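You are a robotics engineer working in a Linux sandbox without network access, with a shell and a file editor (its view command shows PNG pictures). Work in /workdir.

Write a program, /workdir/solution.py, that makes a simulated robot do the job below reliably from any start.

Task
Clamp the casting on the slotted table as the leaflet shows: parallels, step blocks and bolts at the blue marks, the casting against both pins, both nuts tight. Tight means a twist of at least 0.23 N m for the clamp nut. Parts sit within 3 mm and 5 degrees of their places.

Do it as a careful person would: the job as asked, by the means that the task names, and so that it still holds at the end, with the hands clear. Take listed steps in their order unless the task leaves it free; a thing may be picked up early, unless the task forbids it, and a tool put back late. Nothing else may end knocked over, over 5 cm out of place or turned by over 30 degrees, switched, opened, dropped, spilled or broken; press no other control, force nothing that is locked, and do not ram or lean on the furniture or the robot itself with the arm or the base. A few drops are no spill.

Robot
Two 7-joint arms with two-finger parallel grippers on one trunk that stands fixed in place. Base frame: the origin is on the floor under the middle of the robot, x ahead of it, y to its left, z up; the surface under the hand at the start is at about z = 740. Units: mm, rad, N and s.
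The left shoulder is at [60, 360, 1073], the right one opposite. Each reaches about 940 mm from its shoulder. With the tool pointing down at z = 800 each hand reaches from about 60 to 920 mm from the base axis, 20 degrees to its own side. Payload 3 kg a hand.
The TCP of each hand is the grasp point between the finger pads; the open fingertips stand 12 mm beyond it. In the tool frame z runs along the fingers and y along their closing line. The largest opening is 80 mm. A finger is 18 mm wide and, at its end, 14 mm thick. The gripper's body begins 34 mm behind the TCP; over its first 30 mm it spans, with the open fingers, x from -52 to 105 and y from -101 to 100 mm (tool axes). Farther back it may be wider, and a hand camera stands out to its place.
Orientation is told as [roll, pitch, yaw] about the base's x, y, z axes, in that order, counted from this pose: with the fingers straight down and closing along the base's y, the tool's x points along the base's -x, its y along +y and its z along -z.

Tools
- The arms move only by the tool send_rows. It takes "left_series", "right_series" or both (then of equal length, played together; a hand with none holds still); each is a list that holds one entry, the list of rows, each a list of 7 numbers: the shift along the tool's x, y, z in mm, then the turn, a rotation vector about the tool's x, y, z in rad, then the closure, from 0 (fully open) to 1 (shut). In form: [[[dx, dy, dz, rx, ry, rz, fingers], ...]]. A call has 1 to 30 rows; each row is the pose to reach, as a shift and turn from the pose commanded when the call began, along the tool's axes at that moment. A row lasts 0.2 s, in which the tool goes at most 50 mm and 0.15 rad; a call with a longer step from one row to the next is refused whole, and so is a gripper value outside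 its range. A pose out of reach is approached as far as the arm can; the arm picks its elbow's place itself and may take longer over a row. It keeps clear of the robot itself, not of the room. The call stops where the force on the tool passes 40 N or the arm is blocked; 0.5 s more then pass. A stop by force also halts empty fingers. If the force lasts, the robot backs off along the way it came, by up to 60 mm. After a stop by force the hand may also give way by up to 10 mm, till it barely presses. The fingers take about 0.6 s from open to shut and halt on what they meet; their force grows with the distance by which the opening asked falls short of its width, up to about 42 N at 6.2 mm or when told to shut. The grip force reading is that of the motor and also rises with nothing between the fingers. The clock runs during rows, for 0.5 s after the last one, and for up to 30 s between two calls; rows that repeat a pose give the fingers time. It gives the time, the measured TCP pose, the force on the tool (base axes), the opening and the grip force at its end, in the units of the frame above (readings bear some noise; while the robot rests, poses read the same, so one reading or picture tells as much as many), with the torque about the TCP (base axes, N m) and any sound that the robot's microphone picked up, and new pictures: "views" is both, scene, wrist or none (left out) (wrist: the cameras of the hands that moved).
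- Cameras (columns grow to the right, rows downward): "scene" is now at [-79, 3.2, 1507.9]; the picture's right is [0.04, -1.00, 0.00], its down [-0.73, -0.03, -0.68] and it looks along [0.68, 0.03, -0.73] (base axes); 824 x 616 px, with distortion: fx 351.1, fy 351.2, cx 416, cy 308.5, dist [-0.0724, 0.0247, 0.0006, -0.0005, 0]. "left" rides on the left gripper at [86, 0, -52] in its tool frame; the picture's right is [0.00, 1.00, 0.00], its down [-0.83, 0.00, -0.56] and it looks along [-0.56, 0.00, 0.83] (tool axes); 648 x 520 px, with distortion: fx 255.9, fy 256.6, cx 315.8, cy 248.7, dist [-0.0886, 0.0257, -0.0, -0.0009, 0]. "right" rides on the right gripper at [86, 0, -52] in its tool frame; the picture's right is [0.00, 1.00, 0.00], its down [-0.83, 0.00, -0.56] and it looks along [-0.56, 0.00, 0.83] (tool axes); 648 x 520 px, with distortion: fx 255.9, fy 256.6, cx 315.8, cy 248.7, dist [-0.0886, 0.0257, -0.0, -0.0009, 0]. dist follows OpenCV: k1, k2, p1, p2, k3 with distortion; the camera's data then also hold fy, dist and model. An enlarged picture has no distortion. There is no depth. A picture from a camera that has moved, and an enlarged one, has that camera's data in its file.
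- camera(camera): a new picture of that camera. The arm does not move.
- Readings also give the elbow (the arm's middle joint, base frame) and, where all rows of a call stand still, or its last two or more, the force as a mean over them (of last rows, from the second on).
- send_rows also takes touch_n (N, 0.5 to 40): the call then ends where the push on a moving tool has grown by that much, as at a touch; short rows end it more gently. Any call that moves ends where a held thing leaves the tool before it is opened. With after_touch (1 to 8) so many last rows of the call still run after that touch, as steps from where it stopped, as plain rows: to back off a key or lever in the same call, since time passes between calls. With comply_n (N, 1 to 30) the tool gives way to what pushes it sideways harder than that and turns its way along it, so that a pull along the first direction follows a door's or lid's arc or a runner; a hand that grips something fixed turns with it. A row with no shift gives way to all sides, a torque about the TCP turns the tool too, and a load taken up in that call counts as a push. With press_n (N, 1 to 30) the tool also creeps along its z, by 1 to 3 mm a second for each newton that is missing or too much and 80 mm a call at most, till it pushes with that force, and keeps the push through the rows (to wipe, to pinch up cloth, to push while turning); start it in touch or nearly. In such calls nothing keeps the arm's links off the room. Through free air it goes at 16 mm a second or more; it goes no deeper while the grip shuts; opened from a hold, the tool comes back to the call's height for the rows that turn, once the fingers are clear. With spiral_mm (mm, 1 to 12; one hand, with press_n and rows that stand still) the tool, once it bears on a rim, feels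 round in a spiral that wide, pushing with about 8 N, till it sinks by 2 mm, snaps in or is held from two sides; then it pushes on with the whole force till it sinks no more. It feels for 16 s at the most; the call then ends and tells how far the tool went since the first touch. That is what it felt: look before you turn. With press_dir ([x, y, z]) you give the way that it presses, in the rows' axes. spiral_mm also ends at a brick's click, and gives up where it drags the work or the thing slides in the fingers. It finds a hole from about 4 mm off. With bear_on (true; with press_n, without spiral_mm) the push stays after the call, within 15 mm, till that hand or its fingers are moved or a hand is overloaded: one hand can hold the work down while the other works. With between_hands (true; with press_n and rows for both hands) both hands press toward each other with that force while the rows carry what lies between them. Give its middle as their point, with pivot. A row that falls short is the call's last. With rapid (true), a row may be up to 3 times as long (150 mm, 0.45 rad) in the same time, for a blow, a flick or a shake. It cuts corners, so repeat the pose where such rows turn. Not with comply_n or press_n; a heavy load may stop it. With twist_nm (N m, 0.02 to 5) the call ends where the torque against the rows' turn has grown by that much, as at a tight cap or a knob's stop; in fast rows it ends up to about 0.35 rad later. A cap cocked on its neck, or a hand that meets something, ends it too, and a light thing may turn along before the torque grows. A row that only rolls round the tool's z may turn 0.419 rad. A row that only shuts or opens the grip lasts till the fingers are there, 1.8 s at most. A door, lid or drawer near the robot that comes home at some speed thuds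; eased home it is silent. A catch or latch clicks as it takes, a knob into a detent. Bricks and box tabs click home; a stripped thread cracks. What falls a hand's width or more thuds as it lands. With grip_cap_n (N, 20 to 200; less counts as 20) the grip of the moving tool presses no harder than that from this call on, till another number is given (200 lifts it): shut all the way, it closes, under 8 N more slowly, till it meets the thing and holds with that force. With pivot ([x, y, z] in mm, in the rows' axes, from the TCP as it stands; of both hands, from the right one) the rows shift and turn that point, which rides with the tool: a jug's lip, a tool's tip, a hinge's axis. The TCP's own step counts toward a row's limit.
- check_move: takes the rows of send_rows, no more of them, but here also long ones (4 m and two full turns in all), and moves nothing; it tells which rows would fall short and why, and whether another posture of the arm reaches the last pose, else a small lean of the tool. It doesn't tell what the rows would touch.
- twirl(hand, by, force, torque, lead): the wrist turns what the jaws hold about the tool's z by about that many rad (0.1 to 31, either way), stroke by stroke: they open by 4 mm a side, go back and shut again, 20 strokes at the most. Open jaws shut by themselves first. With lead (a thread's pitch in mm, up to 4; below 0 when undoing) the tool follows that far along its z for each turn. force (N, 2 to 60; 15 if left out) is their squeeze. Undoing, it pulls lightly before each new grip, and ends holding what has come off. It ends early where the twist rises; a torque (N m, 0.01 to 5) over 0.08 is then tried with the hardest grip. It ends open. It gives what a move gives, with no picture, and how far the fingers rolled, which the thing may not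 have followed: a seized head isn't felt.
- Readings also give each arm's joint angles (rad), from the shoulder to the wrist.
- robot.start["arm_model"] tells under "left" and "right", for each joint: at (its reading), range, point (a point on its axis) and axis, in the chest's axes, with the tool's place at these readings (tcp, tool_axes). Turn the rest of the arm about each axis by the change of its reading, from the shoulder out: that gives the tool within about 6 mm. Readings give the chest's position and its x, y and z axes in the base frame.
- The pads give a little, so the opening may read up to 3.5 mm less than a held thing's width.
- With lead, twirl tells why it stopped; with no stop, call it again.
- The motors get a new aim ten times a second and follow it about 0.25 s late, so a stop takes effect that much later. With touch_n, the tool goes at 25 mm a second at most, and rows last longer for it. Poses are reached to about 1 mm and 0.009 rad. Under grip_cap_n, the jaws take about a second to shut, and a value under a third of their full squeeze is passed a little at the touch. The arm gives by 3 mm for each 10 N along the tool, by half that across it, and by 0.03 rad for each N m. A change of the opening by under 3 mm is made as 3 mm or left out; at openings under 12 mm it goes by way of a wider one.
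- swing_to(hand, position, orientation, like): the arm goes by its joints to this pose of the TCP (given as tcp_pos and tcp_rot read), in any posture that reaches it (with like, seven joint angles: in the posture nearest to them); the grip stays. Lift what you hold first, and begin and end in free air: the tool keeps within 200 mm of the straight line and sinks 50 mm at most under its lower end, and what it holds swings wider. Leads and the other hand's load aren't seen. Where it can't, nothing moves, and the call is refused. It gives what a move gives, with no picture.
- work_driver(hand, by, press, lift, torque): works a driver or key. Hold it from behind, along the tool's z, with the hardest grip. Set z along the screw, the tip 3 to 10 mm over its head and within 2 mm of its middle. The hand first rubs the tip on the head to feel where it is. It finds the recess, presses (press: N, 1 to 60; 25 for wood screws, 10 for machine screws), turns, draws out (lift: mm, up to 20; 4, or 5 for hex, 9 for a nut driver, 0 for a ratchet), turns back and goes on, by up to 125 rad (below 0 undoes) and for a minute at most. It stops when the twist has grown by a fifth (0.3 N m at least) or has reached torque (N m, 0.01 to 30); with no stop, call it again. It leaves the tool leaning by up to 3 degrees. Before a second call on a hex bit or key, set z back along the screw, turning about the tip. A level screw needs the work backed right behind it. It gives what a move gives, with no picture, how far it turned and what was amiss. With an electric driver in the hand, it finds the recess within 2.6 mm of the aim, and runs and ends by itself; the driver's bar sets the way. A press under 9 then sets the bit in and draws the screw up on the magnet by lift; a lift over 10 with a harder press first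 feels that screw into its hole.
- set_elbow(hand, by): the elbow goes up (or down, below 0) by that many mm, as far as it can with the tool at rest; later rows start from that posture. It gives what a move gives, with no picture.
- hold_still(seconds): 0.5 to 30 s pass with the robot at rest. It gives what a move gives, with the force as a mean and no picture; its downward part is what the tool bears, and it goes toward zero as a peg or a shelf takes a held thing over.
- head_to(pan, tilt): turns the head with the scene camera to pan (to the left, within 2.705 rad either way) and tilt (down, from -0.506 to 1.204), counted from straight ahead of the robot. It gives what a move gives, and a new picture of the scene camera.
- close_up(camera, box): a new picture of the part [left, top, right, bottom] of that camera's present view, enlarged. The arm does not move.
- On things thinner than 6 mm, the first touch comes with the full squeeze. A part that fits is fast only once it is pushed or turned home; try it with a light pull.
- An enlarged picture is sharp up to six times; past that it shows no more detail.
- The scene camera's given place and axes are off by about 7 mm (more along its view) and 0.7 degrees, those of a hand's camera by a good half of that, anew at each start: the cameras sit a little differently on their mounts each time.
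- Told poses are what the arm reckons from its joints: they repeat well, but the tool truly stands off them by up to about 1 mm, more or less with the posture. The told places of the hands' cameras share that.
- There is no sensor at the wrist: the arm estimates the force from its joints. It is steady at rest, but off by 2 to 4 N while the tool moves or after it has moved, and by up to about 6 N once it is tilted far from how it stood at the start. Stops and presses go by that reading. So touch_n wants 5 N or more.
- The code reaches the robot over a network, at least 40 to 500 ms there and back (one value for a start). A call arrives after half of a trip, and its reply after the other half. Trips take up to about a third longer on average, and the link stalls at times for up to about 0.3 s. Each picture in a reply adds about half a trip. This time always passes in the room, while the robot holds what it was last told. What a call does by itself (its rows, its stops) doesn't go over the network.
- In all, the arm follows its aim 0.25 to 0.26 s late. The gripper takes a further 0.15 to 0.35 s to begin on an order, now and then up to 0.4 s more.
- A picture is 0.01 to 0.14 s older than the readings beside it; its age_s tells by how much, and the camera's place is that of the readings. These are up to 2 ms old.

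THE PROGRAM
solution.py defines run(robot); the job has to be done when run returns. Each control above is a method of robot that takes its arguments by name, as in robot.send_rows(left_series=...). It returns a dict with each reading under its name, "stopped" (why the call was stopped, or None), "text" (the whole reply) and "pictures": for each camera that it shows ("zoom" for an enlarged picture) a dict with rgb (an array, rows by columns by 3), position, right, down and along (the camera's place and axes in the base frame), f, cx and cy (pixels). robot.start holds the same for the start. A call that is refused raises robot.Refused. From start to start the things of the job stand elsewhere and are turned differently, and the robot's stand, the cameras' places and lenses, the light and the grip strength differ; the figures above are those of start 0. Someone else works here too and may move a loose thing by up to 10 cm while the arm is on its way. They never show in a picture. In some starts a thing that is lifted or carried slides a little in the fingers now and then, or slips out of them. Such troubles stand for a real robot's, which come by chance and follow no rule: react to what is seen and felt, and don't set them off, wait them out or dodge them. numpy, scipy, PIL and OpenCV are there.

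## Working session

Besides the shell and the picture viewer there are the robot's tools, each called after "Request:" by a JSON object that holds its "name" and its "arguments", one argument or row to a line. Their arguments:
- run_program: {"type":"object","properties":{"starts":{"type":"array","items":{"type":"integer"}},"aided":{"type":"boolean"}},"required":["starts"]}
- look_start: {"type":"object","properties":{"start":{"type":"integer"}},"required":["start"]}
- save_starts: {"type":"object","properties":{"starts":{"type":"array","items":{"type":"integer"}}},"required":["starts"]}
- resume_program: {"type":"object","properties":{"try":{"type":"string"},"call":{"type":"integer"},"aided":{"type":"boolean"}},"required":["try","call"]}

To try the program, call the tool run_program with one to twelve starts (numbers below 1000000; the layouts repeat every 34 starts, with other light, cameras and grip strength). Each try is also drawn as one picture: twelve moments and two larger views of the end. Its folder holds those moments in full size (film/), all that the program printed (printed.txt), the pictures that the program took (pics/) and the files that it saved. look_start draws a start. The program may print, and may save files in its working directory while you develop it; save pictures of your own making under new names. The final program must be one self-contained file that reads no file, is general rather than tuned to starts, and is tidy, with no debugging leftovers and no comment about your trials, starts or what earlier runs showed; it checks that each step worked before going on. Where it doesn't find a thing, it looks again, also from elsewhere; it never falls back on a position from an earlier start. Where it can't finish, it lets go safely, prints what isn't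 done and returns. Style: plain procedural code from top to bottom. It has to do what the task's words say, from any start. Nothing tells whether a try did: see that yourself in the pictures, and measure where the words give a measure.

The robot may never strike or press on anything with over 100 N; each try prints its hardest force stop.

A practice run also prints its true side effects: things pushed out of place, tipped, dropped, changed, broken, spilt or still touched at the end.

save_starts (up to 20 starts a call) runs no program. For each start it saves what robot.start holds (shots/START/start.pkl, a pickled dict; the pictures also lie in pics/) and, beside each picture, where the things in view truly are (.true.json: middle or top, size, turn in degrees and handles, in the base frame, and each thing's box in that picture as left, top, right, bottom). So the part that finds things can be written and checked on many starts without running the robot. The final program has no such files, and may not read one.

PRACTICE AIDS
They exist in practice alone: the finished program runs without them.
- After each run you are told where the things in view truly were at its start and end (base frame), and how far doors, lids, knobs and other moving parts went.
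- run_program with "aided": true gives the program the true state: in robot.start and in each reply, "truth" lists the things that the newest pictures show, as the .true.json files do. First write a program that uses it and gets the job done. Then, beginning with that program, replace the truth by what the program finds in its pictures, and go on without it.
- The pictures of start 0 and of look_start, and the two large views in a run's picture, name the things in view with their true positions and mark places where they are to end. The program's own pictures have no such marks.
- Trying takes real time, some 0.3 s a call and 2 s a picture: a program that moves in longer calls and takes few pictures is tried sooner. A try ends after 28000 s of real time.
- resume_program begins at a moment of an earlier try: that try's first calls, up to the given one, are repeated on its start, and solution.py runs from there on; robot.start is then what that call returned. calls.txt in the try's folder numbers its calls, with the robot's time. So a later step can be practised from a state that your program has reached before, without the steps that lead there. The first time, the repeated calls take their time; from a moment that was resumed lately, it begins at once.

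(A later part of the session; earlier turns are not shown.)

```bash
cd /workdir && cat src/20_vision.py src/25_find.py
```

```text
# ---------------------------------------------------------------- pictures

def make_view(picture, hand):
    """A picture without distortion, with its camera and its colour channels."""
    rgb, f, cx, cy = picture["rgb"], picture["f"], picture["cx"], picture["cy"]
    if "dist" in picture:
        lens = np.array([[f, 0, cx], [0, picture["fy"], cy], [0, 0, 1]])
        rgb = cv2.undistort(rgb, lens, np.array(picture["dist"], float), None,
                            np.array([[f, 0, cx], [0, f, cy], [0, 0, 1]]))
    axes = Rotation.from_matrix(np.c_[picture["right"], picture["down"], picture["along"]]).as_matrix()
    told = pose_of(picture["position"], axes)
    red, green, blue = cv2.split(np.log(cv2.GaussianBlur(rgb.astype(np.float32), (0, 0), 1.0) + 4))
    warmth, blueness = red - green, blue - green
    level = np.exp(green / 2) / 10
    return Record(hand=hand, told=told, camera=told @ job.mount_error.get(hand, np.eye(4)), tool=None,
                  load=[], f=f, middle=np.array([cx, cy]), size=np.array(rgb.shape[1::-1]),
                  warmth=warmth, blueness=blueness, light=green,
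                  contrast=cv2.merge([2 * level, 1.5 * level * warmth, 1.2 * level * blueness]))


def project(view, points):
    seen = (points - view.camera[:3, 3]) @ view.camera[:3, :3]
    return seen[..., :2] / np.maximum(seen[..., 2:], 1.0) * view.f + view.middle


def sight_lines(view, pixels):
    flat = (pixels - view.middle) / view.f
    return np.concatenate([flat, np.ones_like(flat[..., :1])], -1) @ view.camera[:3, :3].T


def onto_level(view, pixels, z):
    rays, eye = sight_lines(view, pixels), view.camera[:3, 3]
    return eye + rays * (z - eye[2]) / np.minimum(rays[..., 2:], -1e-3)


def pixels_per_mm(view, point):
    return view.f / max((point - view.camera[:3, 3]) @ view.camera[:3, 2], 20.0)


def in_picture(view, pixels, border=2):
    return np.all((pixels > border) & (pixels < view.size - 1 - border), -1)


def sample(image, pixels, outside=0.0):
    return cv2.remap(image, pixels.astype(np.float32), None, cv2.INTER_LINEAR, borderValue=outside)


def silhouette(view, things):
    """The pixels covered by (shape, pose) pairs."""
    mask = np.zeros(view.size[::-1], np.uint8)
    for shape, pose in things:
        for piece in shape.pieces:
            pixels = np.clip(project(view, apply(pose, piece)), -8000, 8000)
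            cv2.fillConvexPoly(mask, cv2.convexHull(np.int32(pixels * 8)), 1, cv2.LINE_8, 3)
    return mask


def grown(mask, pixels):
    """A mask grown, or shrunk, by so many pixels."""
    side = 2 * int(round(abs(pixels))) + 1
    kernel = cv2.getStructuringElement(cv2.MORPH_ELLIPSE, (side, side))
    return (cv2.dilate if pixels > 0 else cv2.erode)(mask, kernel)


# ---------------------------------------------------------------- fitting shapes to edges

def hidden_by(shape, points, eye, margin=-0.1):
    """Which points the shape hides from the eye (all in the shape's frame)."""
    hidden = np.zeros(len(points), bool)
    near = norm(np.cross(shape.centre - eye, unit(eye - points)), axis=1) < shape.radius + 2
    if near.any():
        for faces in shape.planes:
            height = points[near] @ faces[:, :3].T + faces[:, 3] - margin
            slope = (eye - points[near]) @ faces[:, :3].T + 1e-9
            cut = -height / slope
            hidden[near] |= np.where(slope < 0, cut, 0).max(1) < np.where(slope > 0, cut, 1).min(1)
    return hidden


def visible_edges(shape, pose, view, others=()):
    """The edge points that a view shows: their numbers, pixels, directions and outline sides."""
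    eye = apply(inv(pose), view.camera[:3, 3])
    first = np.sum((eye - shape.points) * shape.first, 1) > 0
    second = np.sum((eye - shape.points) * shape.second, 1) > 0
    seen = np.flatnonzero((first != second) | (first & ~shape.soft))
    seen = seen[~hidden_by(shape, shape.points[seen], eye)]
    seen = seen[in_picture(view, project(view, apply(pose, shape.points[seen])), 4)]
    for other, other_pose, margin in others:
        frame = inv(other_pose) @ pose
        seen = seen[~hidden_by(other, apply(frame, shape.points[seen]), apply(frame, eye), margin)]
    points = shape.points[seen]
    pixels = project(view, apply(pose, points))
    along = unit(project(view, apply(pose, points + 0.1 * shape.tangents[seen])) - pixels)
    across = along[:, ::-1] * [1, -1]
    outward = project(view, apply(pose, points + 0.1 * (shape.first + shape.second)[seen])) - pixels
    across *= np.where(np.sum(across * outward, 1) < 0, -1, 1)[:, None]
    return seen, pixels, along, across, (first != second)[seen]


def measure_edges(shape, pose, view, reach, others=()):
    """Look for the picture's edges within reach of the shape's.

    Each one found gives a plane through the camera in which the shape's point must lie.
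    """
    seen, pixels, along, across, outline = visible_edges(shape, pose, view, others)
    if len(seen) < 5:
        return None
    scale = pixels_per_mm(view, apply(pose, shape.centre))
    span = max(reach * scale, 2.0)
    offsets = np.arange(-np.ceil(span) - 2, np.ceil(span) + 2.1, 0.5)
    line = pixels[:, None] + across[:, None] * offsets[:, None]
    profile = sum(sample(view.contrast, np.clip(line + k * max(1.0, 0.4 * scale) * along[:, None], 0, view.size - 1))
                  for k in (-2, -1, 0, 1, 2)) / 5
    slope, offsets = norm(profile[:, 6:] - profile[:, :-6], axis=2), offsets[3:-3]
    before, here, after = slope[:, :-2], slope[:, 1:-1], slope[:, 2:]
    appeal = np.sqrt(np.minimum(here, 0.5)) * np.exp(-0.7 * (offsets[1:-1] / span) ** 2)
    appeal *= (here >= before) & (here > after)
    best = np.arange(len(seen)), appeal.argmax(1)
    bend = np.minimum(before[best] - 2 * here[best] + after[best], -1e-6)
    offset = offsets[1:-1][best[1]] + 0.25 * np.clip((before[best] - after[best]) / bend, -2, 2)
    found = pixels + across * offset[:, None]
    normals = unit(np.cross(sight_lines(view, found), sight_lines(view, found + along)))
    strength = ramp(here[best], 0.025, 0.09) * (appeal[best] > 0)
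    return Record(view=view, points=shape.points[seen], normals=normals, strength=strength, outline=outline,
                  lengths=shape.lengths[seen], blur=0.12 + 0.45 / scale)


def misses(edges, pose):
    return np.sum((apply(pose, edges.points) - edges.view.camera[:3, 3]) * edges.normals, 1)


def fit_shape(shape, pose, views, reaches=(4, 2.5, 1.5, 1), leeway=(5, 5, 5, 10, 10, 10), frame=np.eye(3),
              others=lambda view: ()):
    """Move a shape onto the edges in the views; gives its pose and the share of edges that agree.

    leeway is how far it may plausibly shift (mm) and turn (degrees) along the frame's axes.
    """
    axes = np.kron(np.eye(2), frame)
    prior = axes @ np.diag(1 / np.r_[leeway[:3], np.radians(leeway[3:])] ** 2) @ axes.T
    moved, found = np.zeros(6), []
    for reach in reaches:
        found = [measure_edges(shape, pose, view, reach, others(view)) for view in views]
        found = [edges for edges in found if edges]
        for width in (0.6, 0.4, 0.25):
            centre = apply(pose, shape.centre)
            matrix, vector = prior.copy(), -prior @ moved
            for edges in found:
                miss = misses(edges, pose)
                weight = edges.strength * np.minimum(edges.lengths, 2) / (edges.blur ** 2 * 12)
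                weight = weight / (1 + (miss / max(width * reach, 1.5 * edges.blur)) ** 2) ** 2
                rows = np.c_[edges.normals, np.cross(apply(pose, edges.points) - centre, edges.normals)]
                matrix += rows.T @ (rows * weight[:, None])
                vector -= rows.T @ (weight * miss)
            step = np.linalg.solve(matrix, vector)
            pose = shift(*step[:3]) @ turned_about(pose, centre, pose_of(axes=cv2.Rodrigues(step[3:])[0]))
            moved += step
    agreed = total = 0.0
    for edges in found:
        weight = edges.lengths * np.where(edges.outline, 1.0, 0.5)
        agreed += np.sum(weight * edges.strength * np.exp(-0.5 * (misses(edges, pose) / (2 * edges.blur)) ** 2))
        total += weight.sum()
    return pose, agreed / (total + 10)


def ridges_of(view, scale, spread):
    """The edges of a view, smeared over so many mm, with their directions as doubled angles."""
    contrast = cv2.GaussianBlur(view.contrast, (0, 0), max(0.3, 0.27 * spread * scale))
    dx, dy = (cv2.Sobel(contrast, cv2.CV_32F, *order) / 8 for order in ((1, 0), (0, 1)))
    power = np.sum(dx * dx + dy * dy, 2) + (0.025 / max(1.0, 0.46 * spread * scale)) ** 2
    return [cv2.GaussianBlur(np.sum(part, 2) / power, (0, 0), spread * scale)
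            for part in (dx * dx - dy * dy, 2 * dx * dy)]


def doubled(directions):
    return np.c_[directions[:, 0] ** 2 - directions[:, 1] ** 2, 2 * directions[:, 0] * directions[:, 1]]


def likely_poses(shape, poses, shifts, view, others, count=4):
    """Try each pose with each shift in one view; gives the best few to start a fit from."""
    ridges = np.dstack(ridges_of(view, pixels_per_mm(view, apply(poses[0], shape.centre)), 0.5))
    trials = []
    for pose in poses:
        seen, _, _, across, _ = visible_edges(shape, pose, view, others)
        if len(seen) > 5:
            found = sample(ridges, project(view, apply(pose, shape.points[seen]) + shifts[:, None]))
            scores = np.sum(found * doubled(across), 2) @ shape.lengths[seen] / (shape.lengths[seen].sum() + 10)
            for _ in range(2):
                best = scores.argmax()
                trials.append((scores[best], shift(*shifts[best]) @ pose))
                scores[norm(shifts - shifts[best], axis=1) < 2.5] = -1
    return [pose for _, pose in sorted(trials, key=lambda trial: -trial[0])[:count]]


# ---------------------------------------------------------------- the slotted table

def calibrate_cameras(views):
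    """Find each hand camera's error of mounting and the table's pose from views of the table."""
    found, tables = [], []
    for view in views:
        table, score = table_from_marks(view)
        if score > 0.3:
            table, share = fit_shape(TABLE, table, [view], (5, 3, 2, 1.5, 1), (8, 8, 8, 1, 1, 2), others=in_the_way)
            if share > 0.3:
                found.append(measure_edges(TABLE, table, view, 1.0, in_the_way(view)))
                tables.append(table)
    if any(sum(edges.view.hand == hand for edges in found) < 2 for hand in HANDS):
        return False

    def unpack(values):
        errors = {hand: pose_of(six[:3], cv2.Rodrigues(np.radians(six[3:]))[0])
                  for hand, six in zip(HANDS, values[:12].reshape(2, 6))}
        return errors, shift(*values[12:15]) @ turn("z", values[15])

    def residuals(values):
        errors, table = unpack(values)
        rows = [values[:12] / np.tile([4, 4, 4, 0.6, 0.6, 0.6], 2) * 0.5, [40 * (values[14] - BENCH_Z - 32)]]
        for edges in found:
            seen = apply(inv(edges.view.told @ errors[edges.view.hand]) @ table, edges.points)
            rows.append(np.sum(seen * (edges.normals @ edges.view.camera[:3, :3]), 1) * edges.strength)
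        return np.concatenate(rows)

    guess = np.r_[np.zeros(12), tables[0][:2, 3], BENCH_Z + 32, bearing(tables[0][:3, 0])]
    guess = least_squares(residuals, guess).x
    job.mount_error, job.table = unpack(least_squares(residuals, guess, loss="soft_l1", f_scale=0.3).x)
    for view in views:
        view.camera = view.told @ job.mount_error[view.hand]
    return True


# ---------------------------------------------------------------- finding things

def match_on_level(view, evidence, z, outlines, yaws, middle, reach, against):
    """Find a flat pattern in an image of evidence; gives its pose and how well it matches."""
    cell = 2.0
    half = int(max(norm(outline, axis=1).max() for outline in outlines) / cell) + 10
    count = int(reach / cell) + half
    x, y = np.mgrid[-count:count + 1, -count:count + 1] * cell + np.asarray(middle)[:2, None, None]
    level = sample(evidence.astype(np.float32), project(view, np.dstack([x, y, np.full_like(x, z)])))
    level = cv2.GaussianBlur(level, (0, 0), 1.0)
    best = None, 0.0
    for yaw in yaws:
        pattern = np.zeros((2 * half + 1, 2 * half + 1), np.uint8)
        for outline in outlines:
            cv2.fillConvexPoly(pattern, np.int32((apply(turn("z", yaw), outline)[:, 1::-1] / cell + half) * 8), 1, 8, 3)
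        rim = grown(pattern, 8) - pattern
        weights = np.float32(pattern / pattern.sum() - against * (rim / rim.sum()))
        _, score, _, (column, row) = cv2.minMaxLoc(cv2.matchTemplate(level, weights, cv2.TM_CCORR))
        if score > best[1]:
            best = shift(x[row + half, 0], y[0, column + half], z) @ turn("z", yaw), score
    return best


def table_from_marks(view):
    tint = view.blueness - view.warmth
    return match_on_level(view, ramp(tint - np.median(tint), 0.45, 0.65), BENCH_Z + 32,
                          [rectangle(*mark, 0) for mark in BLUE_MARKS], np.arange(-60, 60.1, 1.5), (650, 0), 300, 0.7)


def learn_mat_colour(views):
    """The green mat's colour as each camera sees it, from the views of the table."""
    for hand in HANDS:
        colours = np.vstack([np.c_[view.warmth[around], view.blueness[around]] for view in views if view.hand == hand
                             for around in [grown(silhouette(view, [(TABLE, job.table)]), 8) == 0]])
        greenest = np.percentile(colours[:, 0], 20)
        job.mat_colour[hand] = np.median(colours[abs(colours[:, 0] - greenest) < 0.07], 0)


def off_mat(view):
    return ramp(view.warmth - job.mat_colour[view.hand][0], 0.07, 0.15)


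def find_tray(side, views):
    """The wooden tray on one side of the table, unless it is seen to be where it was."""
    view, leeway = views[0], (8, 8, 0.3, 0.05, 0.05, 3)
    if side in job.trays and fit_shape(TRAY_BOARD, job.trays[side], views, (2, 1.5), leeway)[1] > 0.25:
        return
    wood = ramp(view.warmth - job.mat_colour[view.hand][0], 0.2, 0.33)
    tray, score = match_on_level(view, wood, BENCH_Z + 12, [rectangle(-140, 140, -110, 110, 0)],
                                 np.arange(-45, 45.1, 2), job.table[:3, 3] + [0, 290 * HANDS[side], 0], 130, 0.7)
    if score > 0.4:
        tray, share = fit_shape(TRAY_BOARD, tray, views, (8, 5, 3, 2, 1.5), leeway)
        if share > 0.3:
            job.trays[side] = tray


def find_leaflet(view):
    """The leaflet that stands behind the table, from the line on which its paper meets the mat."""
    paper = off_mat(view) * ramp(view.blueness - job.mat_colour[view.hand][1], -0.22, -0.12)
    leaflet, score = match_on_level(view, paper, BENCH_Z, [rectangle(0, 30, -218, 218, 0)], np.arange(-45, 45.1, 2),
                                    job.table[:3, 3] + [230, 0, 0], 130, 0.7)
    if score > 0.4:
        job.leaflet = leaflet


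def furniture():
    """What stands on the bench besides the parts, as (shape, pose) pairs."""
    things = [(TABLE, job.table), (LEAFLET, job.leaflet)] + [(TRAYS[side], pose) for side, pose in job.trays.items()]
    return [(shape, pose) for shape, pose in things if pose is not None]


def known_edges(view):
    """The pixels on the edges of the table and of the parts that are in their places."""
    mask = np.zeros(view.size[::-1], np.uint8)
    things = table_and_parts(*loose_parts())
    for shape, pose in things:
        columns, rows = np.int32(visible_edges(shape, pose, view, in_the_way(view, things))[1].T)
        mask[rows, columns] = 1
    return mask


def mark_foreground(view):
    """Add to a view where it shows something other than mat and tray, and the features used in searching."""
    if hasattr(view, "foreground"):
        return
    scale = pixels_per_mm(view, onto_level(view, view.size / 2, BENCH_Z + 15))
    trays = silhouette(view, [(TRAYS[side], pose) for side, pose in job.trays.items()])
    table = silhouette(view, [(TABLE, job.table)])
    blind = grown(silhouette(view, hand_in_view(view)), 6 + 0.03 * view.f)
    wood = (trays > table) & (blind == 0) & (view.warmth > job.mat_colour[view.hand][0] + 0.27)
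    if wood.sum() > 8000:
        job.wood_colour[view.hand] = np.median(view.warmth[wood]), np.median(view.blueness[wood])
    warmth, blueness = job.wood_colour.get(view.hand, job.mat_colour[view.hand] + [0.38, -0.22])
    greyness = view.blueness - blueness - 1.5 * (view.warmth - warmth)
    small = cv2.resize(view.light, None, fx=0.25 / scale, fy=0.25 / scale, interpolation=cv2.INTER_AREA)
    around = cv2.blur(cv2.morphologyEx(small, cv2.MORPH_CLOSE, np.ones((17, 17))), (5, 5))
    view.shade = view.light - cv2.resize(around, tuple(view.size))
    view.brass = ramp(-greyness, 0.2, 0.35)
    dark = ramp(-view.shade, 0.75, 1.05)
    on_wood, on_mat = np.maximum.reduce([ramp(greyness, 0.17, 0.3), view.brass, dark]), np.maximum(off_mat(view), dark)
    either = grown(trays, 1 + scale) > grown(trays, -1 - scale)
    foreground = np.where(either, np.minimum(on_mat, on_wood), np.where(trays, on_wood, on_mat))
    tops = silhouette(view, [(TRAY_BOARD, pose @ np.diag([1, 1, 0, 1])) for pose in job.trays.values()])
    view.known = (grown(table, 1 + scale) == 0) & (blind == 0)
    view.known &= (grown(np.uint8(trays > tops), 1) == 0) | (view.brass > 0.5)
    if job.leaflet is not None:
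        view.known &= silhouette(view, [(LEAFLET, job.leaflet)]) == 0
    pixels = np.dstack(np.meshgrid(*map(np.arange, view.size)))
    view.known &= (job.bench[cells_of(onto_level(view, pixels, BENCH_Z))] | trays) > 0
    view.foreground = np.float32(foreground * view.known)

    spread = 1.6 * scale
    known = cv2.GaussianBlur(np.float32(view.known), (0, 0), spread)
    smooth = cv2.GaussianBlur(view.foreground, (0, 0), spread) / np.maximum(known, 0.05)
    falls = [-cv2.Sobel(smooth, cv2.CV_32F, *order) * known * spread * 2.5 / 8 for order in ((1, 0), (0, 1))]
    fresh = 1 - grown(known_edges(view), 2 * scale)
    view.features = np.float32(np.dstack(falls + [ridge * fresh for ridge in ridges_of(view, scale, 1.3)])).reshape(-1, 4)


def note_bench(views):
    """Widen the map of the bench by the mat that these views show."""
    for view in views:
        mat = (off_mat(view) < 0.3) & (abs(view.blueness - job.mat_colour[view.hand][1]) < 0.1)
        _, labels, stats, _ = cv2.connectedComponentsWithStats(cv2.erode(np.uint8(mat), np.ones((5, 5))))
        rows, columns = np.nonzero((labels > 0) & (stats[labels, cv2.CC_STAT_AREA] > 5000))
        seen = onto_level(view, np.c_[columns, rows][::7], BENCH_Z)[:, :2]
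        job.bench[cells_of(seen[norm(seen - job.table[:2, 3], axis=1) < 800])] = 1
    cv2.fillConvexPoly(job.bench, cv2.convexHull(cv2.findNonZero(job.bench)), 1)


def resting_ways(kind):
    """The attitudes in which a part may lie, coarsely spaced."""
    faces, period = {
        "parallel": ([("x", 0), ("x", 90)], 180),
        "casting": ([("x", 0), ("x", 90), ("x", 180), ("y", 90)], 180),
        "block": ([("x", 0), ("x", 90), ("x", -90), ("y", 90), ("y", -131)], 360),
        "strap": ([("x", 0), ("x", 180), ("x", 90), ("x", -90)], 360),
        "pin": ([("x", 0), ("x", 180), ("x", 90)], 360),
        "bolt": ([("x", 0), ("x", 93)], 360),
        "washer": ([("x", 0), ("x", 30), ("x", 90)], 360),
        "nut": ([("x", tilt) for tilt in range(0, 181, 30)], 360),
    }[kind]
    ways = []
    for axis, tilt in faces:
        yaws = np.arange(0, period, 30 if kind in ("nut", "washer") else 12)
        if kind in ROUND and tilt in (0, 180):
            yaws = yaws[:7] if kind == "bolt" else yaws[:1]
        ways += [turn("z", yaw) @ turn(axis, tilt) for yaw in yaws]
    return ways


def floor_under(points):
    """The height of the bench, or of the tray on it, under each point."""
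    floor = np.full(len(points), BENCH_Z)
    for tray in job.trays.values():
        floor[np.all(abs(apply(inv(tray), points)[:, :2]) < (136, 106), 1)] = tray[2, 3]
    return floor


def best_spot(shape, attitude, views, spots, levels):
    """Among spots for its middle and levels to rest on, where a part in this attitude matches the views best."""
    rise = -apply(attitude, shape.corners - shape.centre)[:, 2].min()
    places = np.array([np.c_[spots, np.full(len(spots), level + rise)] for level in levels]).reshape(-1, 3)
    middle = places.mean(0)
    pose = shift(*middle) @ attitude @ shift(*-shape.centre)
    scores = np.where(places[:, 2] - rise < floor_under(places) - 3, -10.0, 0.0)
    for view in views:
        seen, pixels, _, across, outline = visible_edges(shape, pose, view)
        if outline.sum() < 8:
            continue
        keep = slice(None, None, 1 + len(seen) // 70)
        lengths, pixels, across, outline = shape.lengths[seen][keep], pixels[keep], across[keep], outline[keep]
        rim, ridge = lengths * outline / max(lengths @ outline, 1), 0.6 * lengths / lengths.sum()
        weights = np.c_[across * rim[:, None], doubled(across) * ridge[:, None]]
        at = np.rint((project(view, places) - project(view, middle))[:, None] + pixels).astype(int)
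        at = np.clip(at[..., 1], 0, view.size[1] - 1) * view.size[0] + np.clip(at[..., 0], 0, view.size[0] - 1)
        scores += view.features.take(at, axis=0).reshape(len(places), -1) @ np.float32(weights).ravel()
    best = scores.argmax()
    return scores[best] / len(views), shift(*places[best] - middle) @ pose


def likeness(kind, pose, views, others=()):
    """How well a part's outline and colour agree with the foreground of the views, from 0 to 1."""
    shape, fills, rims, colours = SHAPES[kind], [], [], []
    for view in views:
        scale = pixels_per_mm(view, pose[:3, 3])
        body = silhouette(view, [(shape, pose)])
        free = view.known & (grown(silhouette(view, others), scale) == 0)
        inside = (grown(body, -0.8 * scale) > 0) & free
        rim = (grown(body, 1 + 4 * scale) > grown(body, 1 + scale)) & free
        if inside.sum() > 20 and rim.sum() > 20:
            fills.append(view.foreground[inside].mean())
            rims.append(view.foreground[rim].mean())
            colours.append((view.brass[inside].mean(), np.median(view.shade[inside])))
    if not fills:
        return 0.85 if on_table(pose[:3, 3], 40) else 0.4
    brass, shade = np.mean(colours, 0)
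    if kind == "nut":
        colour = ramp(brass, 0.1, 0.4)
    elif kind == "block":
        colour = ramp(-shade, 0.2, 0.5)
    elif kind in ("strap", "bolt"):
        colour = ramp(-brass, -0.5, -0.2)
    else:
        colour = ramp(-brass, -0.5, -0.2) * ramp(shade, -0.9, -0.6)
    return ramp(np.mean(fills), 0.3, 0.75) * (1 - 0.8 * np.mean(rims)) * colour


def resting_levels(kind, spots):
    """The heights on which a part may rest at these spots: mat, tray and holders, or the table and what is on it."""
    levels = []
    if not on_table(spots).all():
        levels += [0, 12] + [20] * (kind in ("strap", "washer"))
    if on_table(spots).mean() > 0.3:
        levels += [32, 50, 74, 87] + {"pin": [20], "bolt": [13], "nut": [99]}.get(kind, [])
    return BENCH_Z + np.array(levels)


def settled(kind, pose, view):
    """A pose rid of small errors of sight: level if it nearly is, and down on what it nearly rests on."""
    shape = SHAPES[kind]
    centre = apply(pose, shape.centre)
    upmost = max(np.vstack([pose[:3, :3].T, -pose[:3, :3].T]), key=lambda axis: axis[2])
    if angle_between(upmost, UP) < 4 and (kind != "bolt" or pose[2, 2] > 0.9):
        pose = turned_about(pose, centre, aligning(upmost, UP))
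    drop = min(resting_levels(kind, centre[None]) + 0.1 - apply(pose, shape.corners)[:, 2].min(), key=abs)
    sight = centre - view.camera[:3, 3]
    return shift(*sight * drop / sight[2]) @ pose if abs(drop) < 3.5 else pose


def fit_part(kind, pose, views, others):
    """Fit a part from a first guess; gives its pose and a grade. It cannot lie sunk into the bench or a tray."""
    shape = SHAPES[kind]
    pose, share = fit_shape(shape, pose, views, (3, 2.5, 2, 1.5, 1), others=lambda view: in_the_way(view, others))
    corners = apply(pose, shape.corners)
    sunk = np.max(floor_under(corners) - corners[:, 2])
    return pose, share * likeness(kind, pose, views, others) * (1 - ramp(sunk, 2.5, 6))


def search_part(kind, views, spots, others, guesses=()):
    """The best pose of a part whose middle is over one of the spots, and its grade."""
    shape, levels, guesses = SHAPES[kind], resting_levels(kind, spots), list(guesses)
    trials = sorted((best_spot(shape, way, views, spots, levels) for way in resting_ways(kind)), key=lambda t: -t[0])
    nudges = [np.eye(4), turn("z", 6), turn("z", -6)]
    nudges += [turn("z", yaw) @ turn("x", 13) @ turn("z", -yaw) for yaw in range(0, 360, 60)]
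    nearby = np.mgrid[-3:3.1:1.5, -3:3.1:1.5].reshape(2, -1).T
    for score, pose in trials[:4]:
        if score > max(0.2, 0.75 * trials[0][0]):
            middle, attitude = apply(pose, shape.centre), pose_of(axes=pose[:3, :3])
            foot = apply(pose, shape.corners)[:, 2].min()
            feet = sorted({*levels, *np.clip(foot + np.array([-8, -4, 4]), BENCH_Z, None)})
            guesses.append(max((best_spot(shape, nudge @ attitude, views, middle[:2] + nearby, feet) for nudge in nudges),
                               key=lambda t: t[0])[1])
    if not guesses:
        return trials[0][1], 0.0
    results = [fit_part(kind, guess, views, others) for guess in guesses + [trials[0][1]]]
    pose, grade = max(results, key=lambda result: result[1])
    if grade < 0.4:
        return pose, grade
    if kind in WAISTS:
        results.append(fit_part(kind, pose @ turned_about(np.eye(4), WAISTS[kind] * UP, turn("x", 180)), views, others))
    # Of two poses that fit, the one that accounts for more edges is the likelier.
    return max(results, key=lambda result: (result[1] - 0.35) * sum(
        shape.lengths[visible_edges(shape, result[0], view)[0]].sum() for view in views))


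def unexplained_patches(views, things):
    """Patches of the bench, as lists of spots, over which all views show something other than these things."""
    cell = 3.0
    x, y = np.mgrid[300:1050:cell, -750:750:cell]
    filled = np.zeros(x.shape, np.uint8)
    rests = [view.foreground * (1 - grown(silhouette(view, things), 1.5)) for view in views]
    for z in BENCH_Z + np.array([4, 10, 16, 23, 30]):
        pixels = [project(view, np.dstack([x, y, np.full_like(x, z)])) for view in views]
        filled |= np.min([sample(rest, at) for rest, at in zip(rests, pixels)], 0) > 0.55
    count, labels = cv2.connectedComponents(cv2.morphologyEx(filled, cv2.MORPH_OPEN, np.ones((2, 2)), anchor=(0, 0)))
    patches = []
    for label in range(1, count):
        patch = np.uint8(labels == label)
        if 8 <= patch.sum() < 2500:
            inside = grown(cv2.morphologyEx(patch, cv2.MORPH_CLOSE, np.ones((5, 5))), 1) > 0
            patches.append(np.c_[x[inside], y[inside]])
    return patches


def find_parts(views, wanted, known):
    """Explain what the views show by parts of the wanted kinds; gives (kind, pose, grade) triples."""
    for view in views:
        mark_foreground(view)
    wanted, known, found, tried = list(wanted), list(known), [], set()
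    for _ in range(3):
        offers = []
        for spots in unexplained_patches(views, known):
            if spots.tobytes() in tried:
                continue
            tried.add(spots.tobytes())
            spots = spots[::1 + len(spots) // 500]
            kinds = [kind for kind in FOOTPRINTS if kind in wanted and FOOTPRINTS[kind] < 9 * len(spots) + 2000 * (len(spots) > 240)]
            for kind in sorted(kinds, key=lambda kind: abs(np.log(2 * FOOTPRINTS[kind] / (9 * len(spots))))):
                offers.append((kind, *search_part(kind, views, spots, known)))
                if offers[-1][2] > 0.8:
                    break
        for kind, pose, grade in sorted(offers, key=lambda offer: -offer[2]):
            if grade > 0.4 and kind in wanted and not any(overlap((SHAPES[kind], pose), thing) for thing in known):
                wanted.remove(kind)
                known.append((SHAPES[kind], pose))
                found.append((kind, pose, grade))
        if not offers or not wanted:
            break
    return found


def find_on_table(kind, views):
    """The table has the colour of the parts, so on it they are found by their edges alone; gives a pose or None."""
    known, tile = table_and_parts(), np.mgrid[-24:24.1:3, -24:24.1:3, 0:1].reshape(3, -1).T
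    offers = [search_part(kind, views, apply(job.table, tile + [x, y, 0])[:, :2], known)
              for x in (-48, 0, 48) for y in (-96, -48, 0, 48, 96)]
    offers += [fit_part(kind, job.table @ step.pose, views, known) for step in steps_left() if step.kind == kind]
    solids = [(shape, pose) for shape, pose in known if shape is not SHAPES["bolt"]]
    for pose, grade in sorted(offers, key=lambda offer: -offer[1]):
        if grade > 0.45 and not any(overlap((SHAPES[kind], pose), thing) for thing in solids):
            return pose, grade
    return None


def overlap(first, second):
    """Whether two (shape, pose) pairs claim the same space."""
    for (shape, pose), (other, other_pose) in ((first, second), (second, first)):
        points = apply(inv(other_pose) @ pose, shape.centre + 0.9 * (shape.points - shape.centre))
        inside = np.any([(points @ faces[:, :3].T + faces[:, 3]).max(1) < -1 for faces in other.planes], 0)
        if inside.mean() > 0.06:
            return True
    return False
```

```bash
cd /workdir && cat src/30_motion.py src/40_plan.py
```

```text
# ---------------------------------------------------------------- room for the hands

def skin(shape, spacing):
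    """Points all over a shape's surface."""
    points = []
    for piece in shape.pieces:
        for a, b, c in piece[ConvexHull(piece).simplices]:
            count = int(2 * max(norm(a - b), norm(b - c), norm(c - a)) / spacing) + 1
            u, v = np.array(np.triu_indices(count + 1))[:, :, None] / count
            points.append(a * u + b * (v - u) + c * (1 - v))
    points = np.vstack([shape.corners] + points)
    return points[np.unique(np.rint(points / spacing), axis=0, return_index=True)[1]]


FINGER_SKIN = np.vstack([FINGER.corners, skin(FINGER, 4.0)])
PALM_SKIN = np.vstack([PALM.corners, skin(PALM, 9.0)])
PALM_SKIN = np.vstack([PALM_SKIN[PALM_SKIN[:, 2] > -104], PALM_SKIN[PALM_SKIN[:, 2] <= -104][::8]])
MAP_CORNER, MAP_SIZE = np.array([150.0, -900.0]), np.array([1100, 1800])


def finger_poses(opening):
    return [turn("z", yaw) @ shift(y=opening / 2) for yaw in (0, 180)]


def finger_points(opening):
    return np.vstack([apply(pose, FINGER_SKIN) for pose in finger_poses(opening)])


def hand_points(opening):
    return np.vstack([finger_points(opening), PALM_SKIN])


def height_map(things):
    """The height of the bench and these things over each square millimetre."""
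    heights = np.full(MAP_SIZE, BENCH_Z, np.float32)
    for shape, pose in things:
        for piece, faces in zip(shape.pieces, shape.planes):
            corners, faces = apply(pose, piece), faces @ inv(pose)
            low = np.clip(corners[:, :2].min(0) - MAP_CORNER, 0, MAP_SIZE).astype(int)
            high = np.clip(corners[:, :2].max(0) - MAP_CORNER + 2, 0, MAP_SIZE).astype(int)
            window = np.s_[low[0]:high[0], low[1]:high[1]]
            cells = np.moveaxis(np.mgrid[window], 0, -1) + MAP_CORNER
            rising = faces[:, 2] >= 0
            cuts = -(cells @ faces[:, :2].T + faces[:, 3]) / (faces[:, 2] + np.where(rising, 1e-6, -1e-6))
            top, bottom = cuts[..., rising].min(-1), cuts[..., ~rising].max(-1)
            heights[window] = np.maximum(heights[window], np.where(top > bottom, top, 0))
    return heights


def cells_of(points):
    """Where points lie on a map of the bench, as an index."""
    cells = np.clip((points[..., :2] - (MAP_CORNER - 0.5)).astype(int), 0, MAP_SIZE - 1)
    return cells[..., 0], cells[..., 1]


def headroom(heights, points):
    """How far the lowest of the points stays above the height map."""
    return (points[..., 2] - heights[cells_of(points)]).min(-1)


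def on_table(points, margin=0.0):
    """Whether points lie over the table's top."""
    offsets = (np.asarray(points)[..., :2] - job.table[:2, 3]) @ job.table[:2, :2]
    return np.all(abs(offsets) < np.array([70, 115]) + margin, -1)


def parts_about(*but):
    """The parts whose places are known, as (shape, pose) pairs."""
    return [(SHAPES[part.kind], part.pose) for part in job.parts if not any(part is other for other in (job.held, *but))]


def table_and_parts(*but):
    return [(TABLE, job.table)] + parts_about(*but)


def hand_in_view(view):
    if view.tool is None:
        return []
    return [(FINGER, view.tool @ pose) for pose in finger_poses(view.opening)] + view.load


def in_the_way(view, others=(), margin=1.0):
    """What may hide an edge in a view, as (shape, pose, margin) triples."""
    return ([(shape, pose, margin) for shape, pose in hand_in_view(view)]
            + [(TRAY_BOARD, pose, -2.5) for pose in job.trays.values()]
            + [(shape, pose, -0.4) for shape, pose in others])


def strain(hand, tools):
    """How awkward tool poses are for an arm; 100 or more is beyond it."""
    x, y, z, position = np.moveaxis(tools[..., :3, :], -1, 0)
    back = job.shoulders[hand] - (position - 207 * z)
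    across, aside, along = (np.sum(back * axis, -1) for axis in (x, y, z))
    stretch = np.hypot(np.hypot(across, aside) - 88, along)
    roll = np.degrees(np.arctan2(aside, across))
    near_stop = abs(wrap(roll + 45 * HANDS[hand]))
    return (6 * ramp(stretch, 660, 712) + 100 * (stretch > 712) + abs(roll) / 90
            + 5 * ramp(near_stop, 115, 150) + 100 * (near_stop > 150))


# ---------------------------------------------------------------- moving

def command(name, **arguments):
    """Call the robot and keep its readings."""
    try:
        reply = getattr(job.robot, name)(**arguments)
    except job.robot.Refused as refusal:
        raise Trouble(f"{name} was refused: {refusal}") from None
    if "left_tcp_pos" in reply:
        job.readings = reply
    return reply


def tool_of(hand):
    attitude = Rotation.from_euler("xyz", job.readings[hand + "_tcp_rot"]).as_matrix()
    return pose_of(job.readings[hand + "_tcp_pos"], attitude) @ POINTING_DOWN


def opening_of(hand):
    return job.readings[hand + "_gripper_width"]


def rows_for(hand, poses):
    moves = inv(tool_of(hand)) @ np.array(poses)
    rows = np.c_[moves[:, :3, 3], Rotation.from_matrix(moves[:, :3, :3]).as_rotvec(),
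                 np.full(len(moves), job.closure[hand])]
    return {hand + "_series": [rows.round(5).tolist()]}


def follow(hand, poses, **options):
    """Go through the poses, a row for each; tells whether something stopped the hand."""
    for first in range(0, len(poses), 30):
        reply = command("send_rows", **rows_for(hand, poses[first:first + 30]), **options)
        if job.held and (opening_of(hand) < 3 or "left the tool" in str(reply["stopped"])):
            lost, job.held = job.held, None
            forget(lost)
            raise Trouble(f"the {lost.kind} slipped out")
        if reply["stopped"]:
            return True
    return False


def route(hand, start, end, step=35.0, turn_step=7.0):
    """Poses on a straight line, the tool turning the way that its last joint allows."""
    ends = []
    for pose in (start, end):
        lean = aligning(-UP, pose[:3, 2])
        yaw = bearing(-(inv(lean) @ pose)[:3, 0])
        middle = bearing(pose[:3, 3] - job.shoulders[hand]) - 45 * HANDS[hand]
        ends.append(np.r_[pose[:3, 3], np.degrees(cv2.Rodrigues(lean[:3, :3])[0][:, 0]), middle + wrap(yaw - middle)])
    change = ends[1] - ends[0]
    count = int(max(norm(change[:3]) / step, (norm(change[3:6]) + abs(change[6])) / turn_step)) + 1
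    return [shift(*way[:3]) @ turn(unit(way[3:6]), norm(way[3:6])) @ turn("z", way[6]) @ POINTING_DOWN
            for way in np.linspace(*ends, count + 1)[1:]]


def move(hand, target, step=20.0, **options):
    """Go straight to a pose; tells whether something stopped the hand."""
    return follow(hand, route(hand, tool_of(hand), target, step), **options)


def feel(hand, target, step, touch):
    """Go gently to a pose unless something is in the way; tells whether something is.

    The force reading jumps when the arm changes direction, so a touch counts only if it repeats.
    """
    stops = []
    while move(hand, target, step, touch_n=touch):
        stops.append(tool_of(hand)[:3, 3])
        if len(stops) > 3 or len(stops) > 1 and norm(stops[-1] - stops[-2]) < 1:
            return True
    return False


def roll(hand, angle, step, **options):
    """Roll the hand about its own axis, clockwise from above; tells whether something stopped it."""
    angles = np.linspace(0, angle, int(abs(angle) / step) + 2)[1:]
    return follow(hand, [tool_of(hand) @ turn("z", part) for part in angles], **options)


def rise(hand, height):
    """Lift the empty hand gently. If a finger has caught on something, go back and open wider."""
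    start = tool_of(hand)
    for _ in range(3):
        if not feel(hand, shift(z=height) @ start, 5.0, 10):
            return
        feel(hand, shift(z=-2) @ start, 1.0, 10)
        set_fingers(hand, opening_of(hand) + 10)
    raise Trouble(f"the {hand} hand is caught")


def set_fingers(hand, opening):
    job.closure[hand] = float(np.clip(1 - opening / 80, 0, 1))
    command("send_rows", **rows_for(hand, [tool_of(hand)]))


def way_over(hand, start, end, points, heights):
    """Poses that lead from start to end over everything in between."""
    probes = np.array([start] + route(hand, start, end, 8.0, 3.0))
    room = headroom(heights, points @ probes[:, :3, :3].transpose(0, 2, 1) + probes[:, None, :3, 3])
    cruise = np.max(probes[:, 2, 3] - room + 14, initial=0.0, where=room < 14)
    above = [shift(z=max(0.0, cruise - pose[2, 3])) @ pose for pose in (start, end)]
    step = 25.0 if job.held else 35.0
    return (route(hand, start, above[0], 15.0) + [above[0]] + route(hand, *above, step)
            + [above[1]] + route(hand, above[1], end, 15.0))


def travel(hand, target):
    """Take a hand, and what it holds, to a pose."""
    points = hand_points(opening_of(hand))
    if job.held:
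        points = np.vstack([points, apply(job.hold, SHAPES[job.held.kind].points)])
    heights = grown(height_map(furniture() + parts_about()), 6)
    for _ in range(2):
        if follow(hand, way_over(hand, tool_of(hand), target, points, heights)):
            raise Trouble(f"the {hand} hand was stopped on its way")
        miss = inv(target) @ tool_of(hand)
        if norm(miss[:3, 3]) < 4 and np.trace(miss) > 3.997:
            return
    raise Trouble(f"the {hand} hand did not get there")


def park(hand):
    """Take a hand up and out to its own side, and bring its elbow back upright."""
    rest = shift(530, 520 * HANDS[hand], 1090) @ POINTING_DOWN
    if norm(tool_of(hand) - rest) > 10:
        travel(hand, rest)
        heading = np.radians(bearing(rest[:3, 3] - job.shoulders[hand]))
        command("swing_to", hand=hand, position=rest[:3, 3].tolist(), orientation=[0, 0, 0],
                like=[-heading, -0.1, 0, 2.1, 0, 1.1, -heading])


def take_over(hand):
    """Make this the working hand; the other makes way."""
    if job.working != hand:
        park(job.working)
    job.working = hand


def within_reach(hand, stations):
    """Ask the robot whether the hand can go through these poses."""
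    take_over(hand)
    poses = []
    for start, end in zip([tool_of(hand)] + stations, stations):
        poses += route(hand, start, end, 300.0, 50.0)
    return "fall short" not in command("check_move", **rows_for(hand, poses[:30]))["text"]


# ---------------------------------------------------------------- looking

def picture_of(hand, point, radius):
    """An enlarged view of what lies within so many mm of a point."""
    lens = job.robot.start["pictures"][hand]
    seen = apply(inv(tool_of(hand) @ job.mounts[hand] @ job.mount_error.get(hand, np.eye(4))), point)
    matrix = np.array([[lens["f"], 0, lens["cx"]], [0, lens["fy"], lens["cy"]], [0, 0, 1]])
    middle = cv2.projectPoints(seen[None], np.zeros(3), np.zeros(3), matrix, np.array(lens["dist"], float))[0].ravel()
    size = np.array(lens["rgb"].shape[1::-1])
    half = size * np.clip(radius * lens["f"] / seen[2] / size[1], 0.085, 0.5)
    middle = np.clip(middle, half, size - half)
    picture = command("close_up", camera=hand, box=[int(edge) for edge in np.r_[middle - half, middle + half]])
    view = make_view(picture["pictures"]["zoom"], hand)
    view.tool, view.opening = tool_of(hand), opening_of(hand)
    return view


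def looking_pose(hand, point, distance, azimuth, elevation, aside):
    """The tool pose that shows a point from a direction, so many degrees clear of the picture's middle."""
    mount = job.mounts[hand]
    sight = turn("y", aside)[:3, :3] @ mount[:3, 2]
    attitude = turn("z", azimuth) @ turn("y", elevation - 90 + angle_between(sight, UP)) @ POINTING_DOWN
    return shift(*point - apply(attitude, mount[:3, 3] + distance * sight)) @ attitude


def look_at(hand, point, distance, radius, directions):
    """Views of a point from as near to each (azimuth, elevation) as the arm gets."""
    heights, points = grown(height_map(furniture() + parts_about()), 10), hand_points(opening_of(hand))
    ahead = bearing(point - job.shoulders[hand])
    aside = np.clip(np.degrees(np.arctan2(radius, distance)) - 14, 0, 14)
    views = []
    for azimuth, elevation in directions:
        offers = [(abs(swing) / 12 + abs(dip) / 6 + back / 25,
                   looking_pose(hand, point, distance + back, ahead + azimuth + swing, elevation + dip, aside))
                  for swing in range(-75, 76, 15) for dip in (10, 0, -10, -20, -30) for back in (0, 50, 120, 220)]
        offers = sorted(((cost + strain(hand, pose), pose) for cost, pose in offers), key=lambda offer: offer[0])
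        clear = [pose for cost, pose in offers if cost < 100 and headroom(heights, apply(pose, points)) > 20]
        pose = next((pose for pose in clear[:5] + clear[5::8] if within_reach(hand, [pose])), None)
        if pose is None:
            raise Trouble(f"the {hand} hand finds no place to look from")
        travel(hand, pose)
        views.append(picture_of(hand, point, radius))
    return views


# ---------------------------------------------------------------- choosing a grip

# Where the pads may squeeze a part: the axis along which they close, and the box between them.
# A box without length stands for a cylinder, which may be taken from any side.
PINCHES = {
    "parallel": [(axis, (-37.9, 37.9, -4.9, 4.9, 0, 18)) for axis in range(3)],
    "casting": [(1, (-42, 42, -25.9, 25.9, 0, 24)), (2, (-15, 15, -15, 15, 0, 33)), (1, (0, 0, -16.8, 16.8, 24, 33))],
    "block": [(1, (-12, 24, -12, 12, 0, 28)), (1, (0, 24, -12, 12, 0, 42)), (0, (-24, 24, -12, 12, 0, 14)),
              (0, (-12, 24, -12, 12, 14, 28)), (0, (0, 24, -12, 12, 28, 42))],
    "strap": [(1, (-30, 39, -13, 13, 0, 13)), (2, (8, 39, -13, 13, 0, 13))],
    "pin": [(1, (0, 0, -7.2, 7.2, 13, 45))],
    "bolt": [(1, (0, 0, -4.9, 4.9, 70, 86)), (1, (0, 0, -4.3, 4.3, 8, 38))],     # pads catch at the thread's end
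    "washer": [(1, (0, 0, -12.4, 12.4, 0, 5))],
    "nut": [(1, (0, 0, -14.2, 14.2, 4, 16))],
}
# The turns about its middle that leave a part looking the same.
SYMMETRIES = {
    "parallel": [turn("z", yaw) @ turn("x", roll) for yaw in (0, 180) for roll in (0, 180)],
    "casting": [turn("z", yaw) for yaw in (0, 180)],
    "block": [np.eye(4)],
    "strap": [np.eye(4)],
    "pin": [turn("z", yaw) for yaw in range(0, 360, 15)],
    "bolt": [turn("z", yaw) for yaw in range(0, 360, 90)],
    "washer": [turn("z", yaw) @ turn("x", roll) for yaw in range(0, 360, 15) for roll in (0, 180)],
    "nut": [turn("z", yaw) for yaw in range(0, 360, 15)],
}
# The sides that may be up when a part is put down on the way, by how many quarter turns they leave.
STAGES = {
    "parallel": [[(0, 0, 1), (0, 0, -1)], [(0, 1, 0), (0, -1, 0)]],
    "casting": [[(0, 0, 1)], [(1, 0, 0), (-1, 0, 0)], [(0, 1, 0), (0, -1, 0), (0, 0, -1)]],
    "block": [[(0, 0, 1)], [(0, 1, 0), (0, -1, 0), (-1, 0, 0)]],
    "strap": [[(0, 0, 1)], [(-1, 0, 0)], [(0, 1, 0), (0, -1, 0), (0, 0, -1)]],
    "pin": [[(0, 0, 1)], [(1, 0, 0), (-1, 0, 0)]],
    "bolt": [[(0, 0, 1)], [(1, 0, 0), (-1, 0, 0)]],
    "washer": [[(0, 0, 1), (0, 0, -1)]],
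    "nut": [[(0, 0, 1)], [(1, 0, 0), (-1, 0, 0)]],
}
# From how steep a tilt a part settles by itself onto the side that it is put down on.
SETTLING = {"parallel": 12, "casting": 12, "block": 15, "strap": 12, "pin": 0, "bolt": 0, "washer": 30, "nut": 28}


def lookalikes(kind, pose):
    return [pose @ turned_about(np.eye(4), SHAPES[kind].centre, symmetry) for symmetry in SYMMETRIES[kind]]


def ways_to_grip(part):
    """The attitudes in which the hand may come at a part, each with its pad contact; all in the part's frame."""
    up, ways = part.pose[2, :3], []
    level = 0.0 if part.kind == "bolt" and up[2] > 0.9 else bearing(up)
    for axis, limits in PINCHES[part.kind]:
        low, high = np.reshape(limits, (3, 2)).T.astype(float)
        width, cylinder = high[axis] - low[axis], low[0] == high[0]
        low[axis] = high[axis] = (low[axis] + high[axis]) / 2
        face = np.stack(np.meshgrid(*[np.linspace(a, b, int(b - a) + 1) for a, b in zip(low, high)]), -1).reshape(-1, 3)
        for spin in range(0, 360, 15) if cylinder else (0, 180):
            closing = apply(turn("z", level + spin), np.eye(3)[1]) if cylinder else np.eye(3)[axis] * (1 - spin / 90)
            if abs(closing @ up) > 0.45:
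                continue
            down = unit(closing * (closing @ up) - up)
            square = [side * sign for side in np.eye(3) for sign in (1, -1) if abs(side @ closing) < 0.01]
            nearest = max(square, key=lambda side: side @ down)
            if cylinder and nearest @ down < 0.71:
                nearest = np.cross(closing, UP)
            for pitch in range(0, 360, 5):
                approach = apply(turn(closing, pitch), nearest)
                if approach @ up < -0.57:
                    ways.append(Record(axes=np.c_[np.cross(closing, approach), closing, approach], face=face,
                                       width=width, cylinder=cylinder, spots=None))
    return ways


def clear_spots(way, part, maps):
    """The places for the TCP at which a way to grip has a good hold and room, with their costs and openings."""
    shape = SHAPES[part.kind]
    face, balance = way.face @ way.axes, shape.balance @ way.axes
    middle = np.clip(shape.balance, way.face.min(0), way.face.max(0)) @ way.axes
    spots = np.array([middle + [x, 0, z] for x in (0, -3, 3, -6, 6, -9, 9, -13, 13, -18, 18, -25, 25)
                      for z in np.arange(-60, 12, 1.0 if way.width > 60 or part.kind == "washer" else 1.5)])
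    spots = spots[(spots[:, 2] > face[:, 2].min() - 10) & (spots[:, 2] < face[:, 2].min() + 32)]
    on_pad = face - spots[:, None]
    touch = ramp(np.minimum(9 - abs(on_pad[..., 0]), 9.25 - abs(on_pad[..., 2] - 2.75)), 0, 4 if way.cylinder else 2)
    area = touch.sum(1) * (12 if way.cylinder else 1) + 1e-6
    lever = (touch @ face / (touch.sum(1)[:, None] + 1e-6) - balance) * [1, 0, 1] @ way.axes.T
    sideways = norm(np.cross(lever, part.pose[2, :3]), axis=1) + norm(lever[:, :2], axis=1)
    costs = 50 / np.sqrt(area) + 0.15 * sideways + 0.03 * norm(lever, axis=1)
    costs += way.cylinder * 0.3 * abs(on_pad[..., 0].mean(1)) * abs(way.axes[2, 2])
    best = np.argsort(costs)[:160]
    best = best[area[best] > 16]
    spots, costs = spots[best] @ way.axes.T, costs[best]
    tools = apply(part.pose, spots), part.pose[:3, :3] @ way.axes
    costs += crowding(maps.bare, *tools, finger_points(way.width)) + crowding(maps.full, *tools, PALM_SKIN)
    spots, costs, tools = spots[costs < 100], costs[costs < 100], (tools[0][costs < 100], tools[1])
    openings = np.minimum(way.width + np.array([12, 20, 6]), 80)
    extra = np.array([crowding(maps.full, *tools, finger_points(opening)) + cost
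                      for opening, cost in zip(openings, (0, 0.3, 1.5))])
    costs += extra.min(0) + 2 * (way.width > 70)
    return spots[costs < 100], costs[costs < 100], openings[extra.argmin(0)][costs < 100]


def crowding(maps, positions, axes, points):
    """The cost of the points' nearness to things, for each position of the tool; 100 is a collision."""
    points = np.float32(points @ axes.T) + np.float32(positions[:, None])
    tight, wide = (headroom(heights, points) for heights in maps)
    return 100 * (tight < 0.7) + 1.5 * ramp(-tight, -2.5, -0.7) + 1.5 * ramp(-wide, -2.5, 0)


def plan_move(part, goals, final=False):
    """The easiest way for either hand to take a part and set it in one of the goal poses, or None."""
    bare = height_map(furniture() + parts_about(part))
    full = np.maximum(bare, height_map([(SHAPES[part.kind], part.pose)]))
    maps = Record(bare=(grown(bare, 1), grown(bare, 3)), full=(grown(full, 1), np.maximum(full, grown(bare, 3))))
    ways = [way for way in ways_to_grip(part) if not (final and way.cylinder and part.kind == "casting")]
    steepest = 4 if final and part.kind == "nut" else 55
    if not ways:
        return None
    grips = np.array([pose_of(way.face.mean(0), way.axes) for way in ways])
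    picks, places = part.pose @ grips, np.array(goals)[:, None] @ grips
    leans = [angle_between(tools[..., :3, 2], -UP) for tools in (picks, places)]
    fixed = (leans[0] / 22) ** 2 + (leans[1] / 18) ** 2 + 100 * (leans[1] > steepest) + 100 * (abs(places[..., 2, 1]) > 0.3)
    effort = np.array([fixed + strain(hand, picks) + strain(hand, places) + 0.5 * (hand != job.working)
                       + 3 * ramp(-HANDS[hand] * picks[:, 1, 3], 0, 250) for hand in HANDS])
    plans = []
    for index in np.argsort(effort, axis=None)[:1500]:
        side, goal, number = np.unravel_index(index, effort.shape)
        way, cost = ways[number], effort[side, goal, number]
        if cost >= 100 or len(plans) >= 40:
            break
        if way.spots is None:
            way.spots, way.costs, way.openings = clear_spots(way, part, maps)
        if len(way.spots):
            tools = apply(goals[goal], way.spots), goals[goal][:3, :3] @ way.axes
            costs = cost + way.costs + crowding(maps.bare, *tools, hand_points(min(way.width + 4, 80)))
            costs += np.minimum(3, crowding(maps.bare, *tools, finger_points(min(way.width + 19, 80))))
            best = costs.argmin()
            if costs[best] < 100:
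                plans.append(Record(cost=costs[best], hand=list(HANDS)[side], goal=goals[goal], width=way.width,
                                    tool=pose_of(way.spots[best], way.axes), opening=way.openings[best]))
    for plan in sorted(plans, key=lambda plan: plan.cost)[:20]:
        pick, place = part.pose @ plan.tool, plan.goal @ plan.tool
        if within_reach(plan.hand, [shift(z=60) @ pick, pick, shift(z=60) @ pick, shift(z=60) @ place, place]):
            return plan
    return None


def free_spots(part):
    """Level places with much room around them, in easy reach of both hands; the best first."""
    heights = height_map(furniture() + parts_about(part))
    uneven = grown(heights, 1) - grown(heights, -1) > 1
    room = cv2.distanceTransform(job.bench * ~(uneven | (heights > BENCH_Z + 13)), cv2.DIST_L2, 3)
    cells = np.argwhere(room[::10, ::10] > SHAPES[part.kind].radius + 18) * 10
    spots = np.c_[cells + MAP_CORNER, heights[tuple(cells.T)]]
    reach = np.max([norm(spots[:, :2] - shoulder[:2], axis=1) for shoulder in job.shoulders.values()], 0)
    costs = np.maximum(reach, 640) - 2 * np.minimum(room[tuple(cells.T)], 80) + 0.1 * norm(spots - part.pose[:3, 3], axis=1)
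    chosen = []
    while len(chosen) < 3 and len(spots) and costs.min() < np.inf:
        chosen.append(spots[costs.argmin()])
        costs[norm(spots - chosen[-1], axis=1) < 90] = np.inf
    return chosen


def poses_on(spot, kind, up, yaws):
    """Poses in which a part rests on a spot, with one of its directions up."""
    shape = SHAPES[kind]
    attitude = turn("x", 180) if up[2] < -0.999 else aligning(up, UP)
    resting = shift(z=-apply(attitude, shape.corners - shape.centre)[:, 2].min()) @ attitude @ shift(*-shape.centre)
    return [shift(*spot) @ turn("z", yaw) @ resting for yaw in yaws]


def plan_stopover(part):
    """A move to a free spot that leaves a part nearer to upright, or at least turned and easier to get at."""
    now, spots = part.pose[2, :3], free_spots(part)
    for ups in STAGES[part.kind] + [[now]]:
        if part.kind in ROUND and ups[0][2] == 0:
            ups = apply(turn("z", bearing(now)), ups)
        gaps = angle_between(np.array(ups), now)
        tilts = {0, SETTLING[part.kind] * (gaps.min() > 45)}
        for spot in spots:
            offers = []
            for tilt in tilts:
                goals = [goal for up in np.array(ups, float)
                         for goal in poses_on(spot, part.kind, apply(turn(unit(np.cross(up, now)), tilt), up), range(0, 360, 15))]
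                if gaps.min() < 20 and ups[0][2] < 1:
                    goals = [goal for goal in goals if abs(bearing((goal @ inv(part.pose))[:3, 0]) - 90) < 45]
                plan = plan_move(part, goals)
                if plan:
                    offers.append((plan.cost + tilt / 6, plan))
            if offers:
                return min(offers, key=lambda offer: offer[0])[1]
    raise Trouble(f"no way to get hold of the {part.kind}")
```

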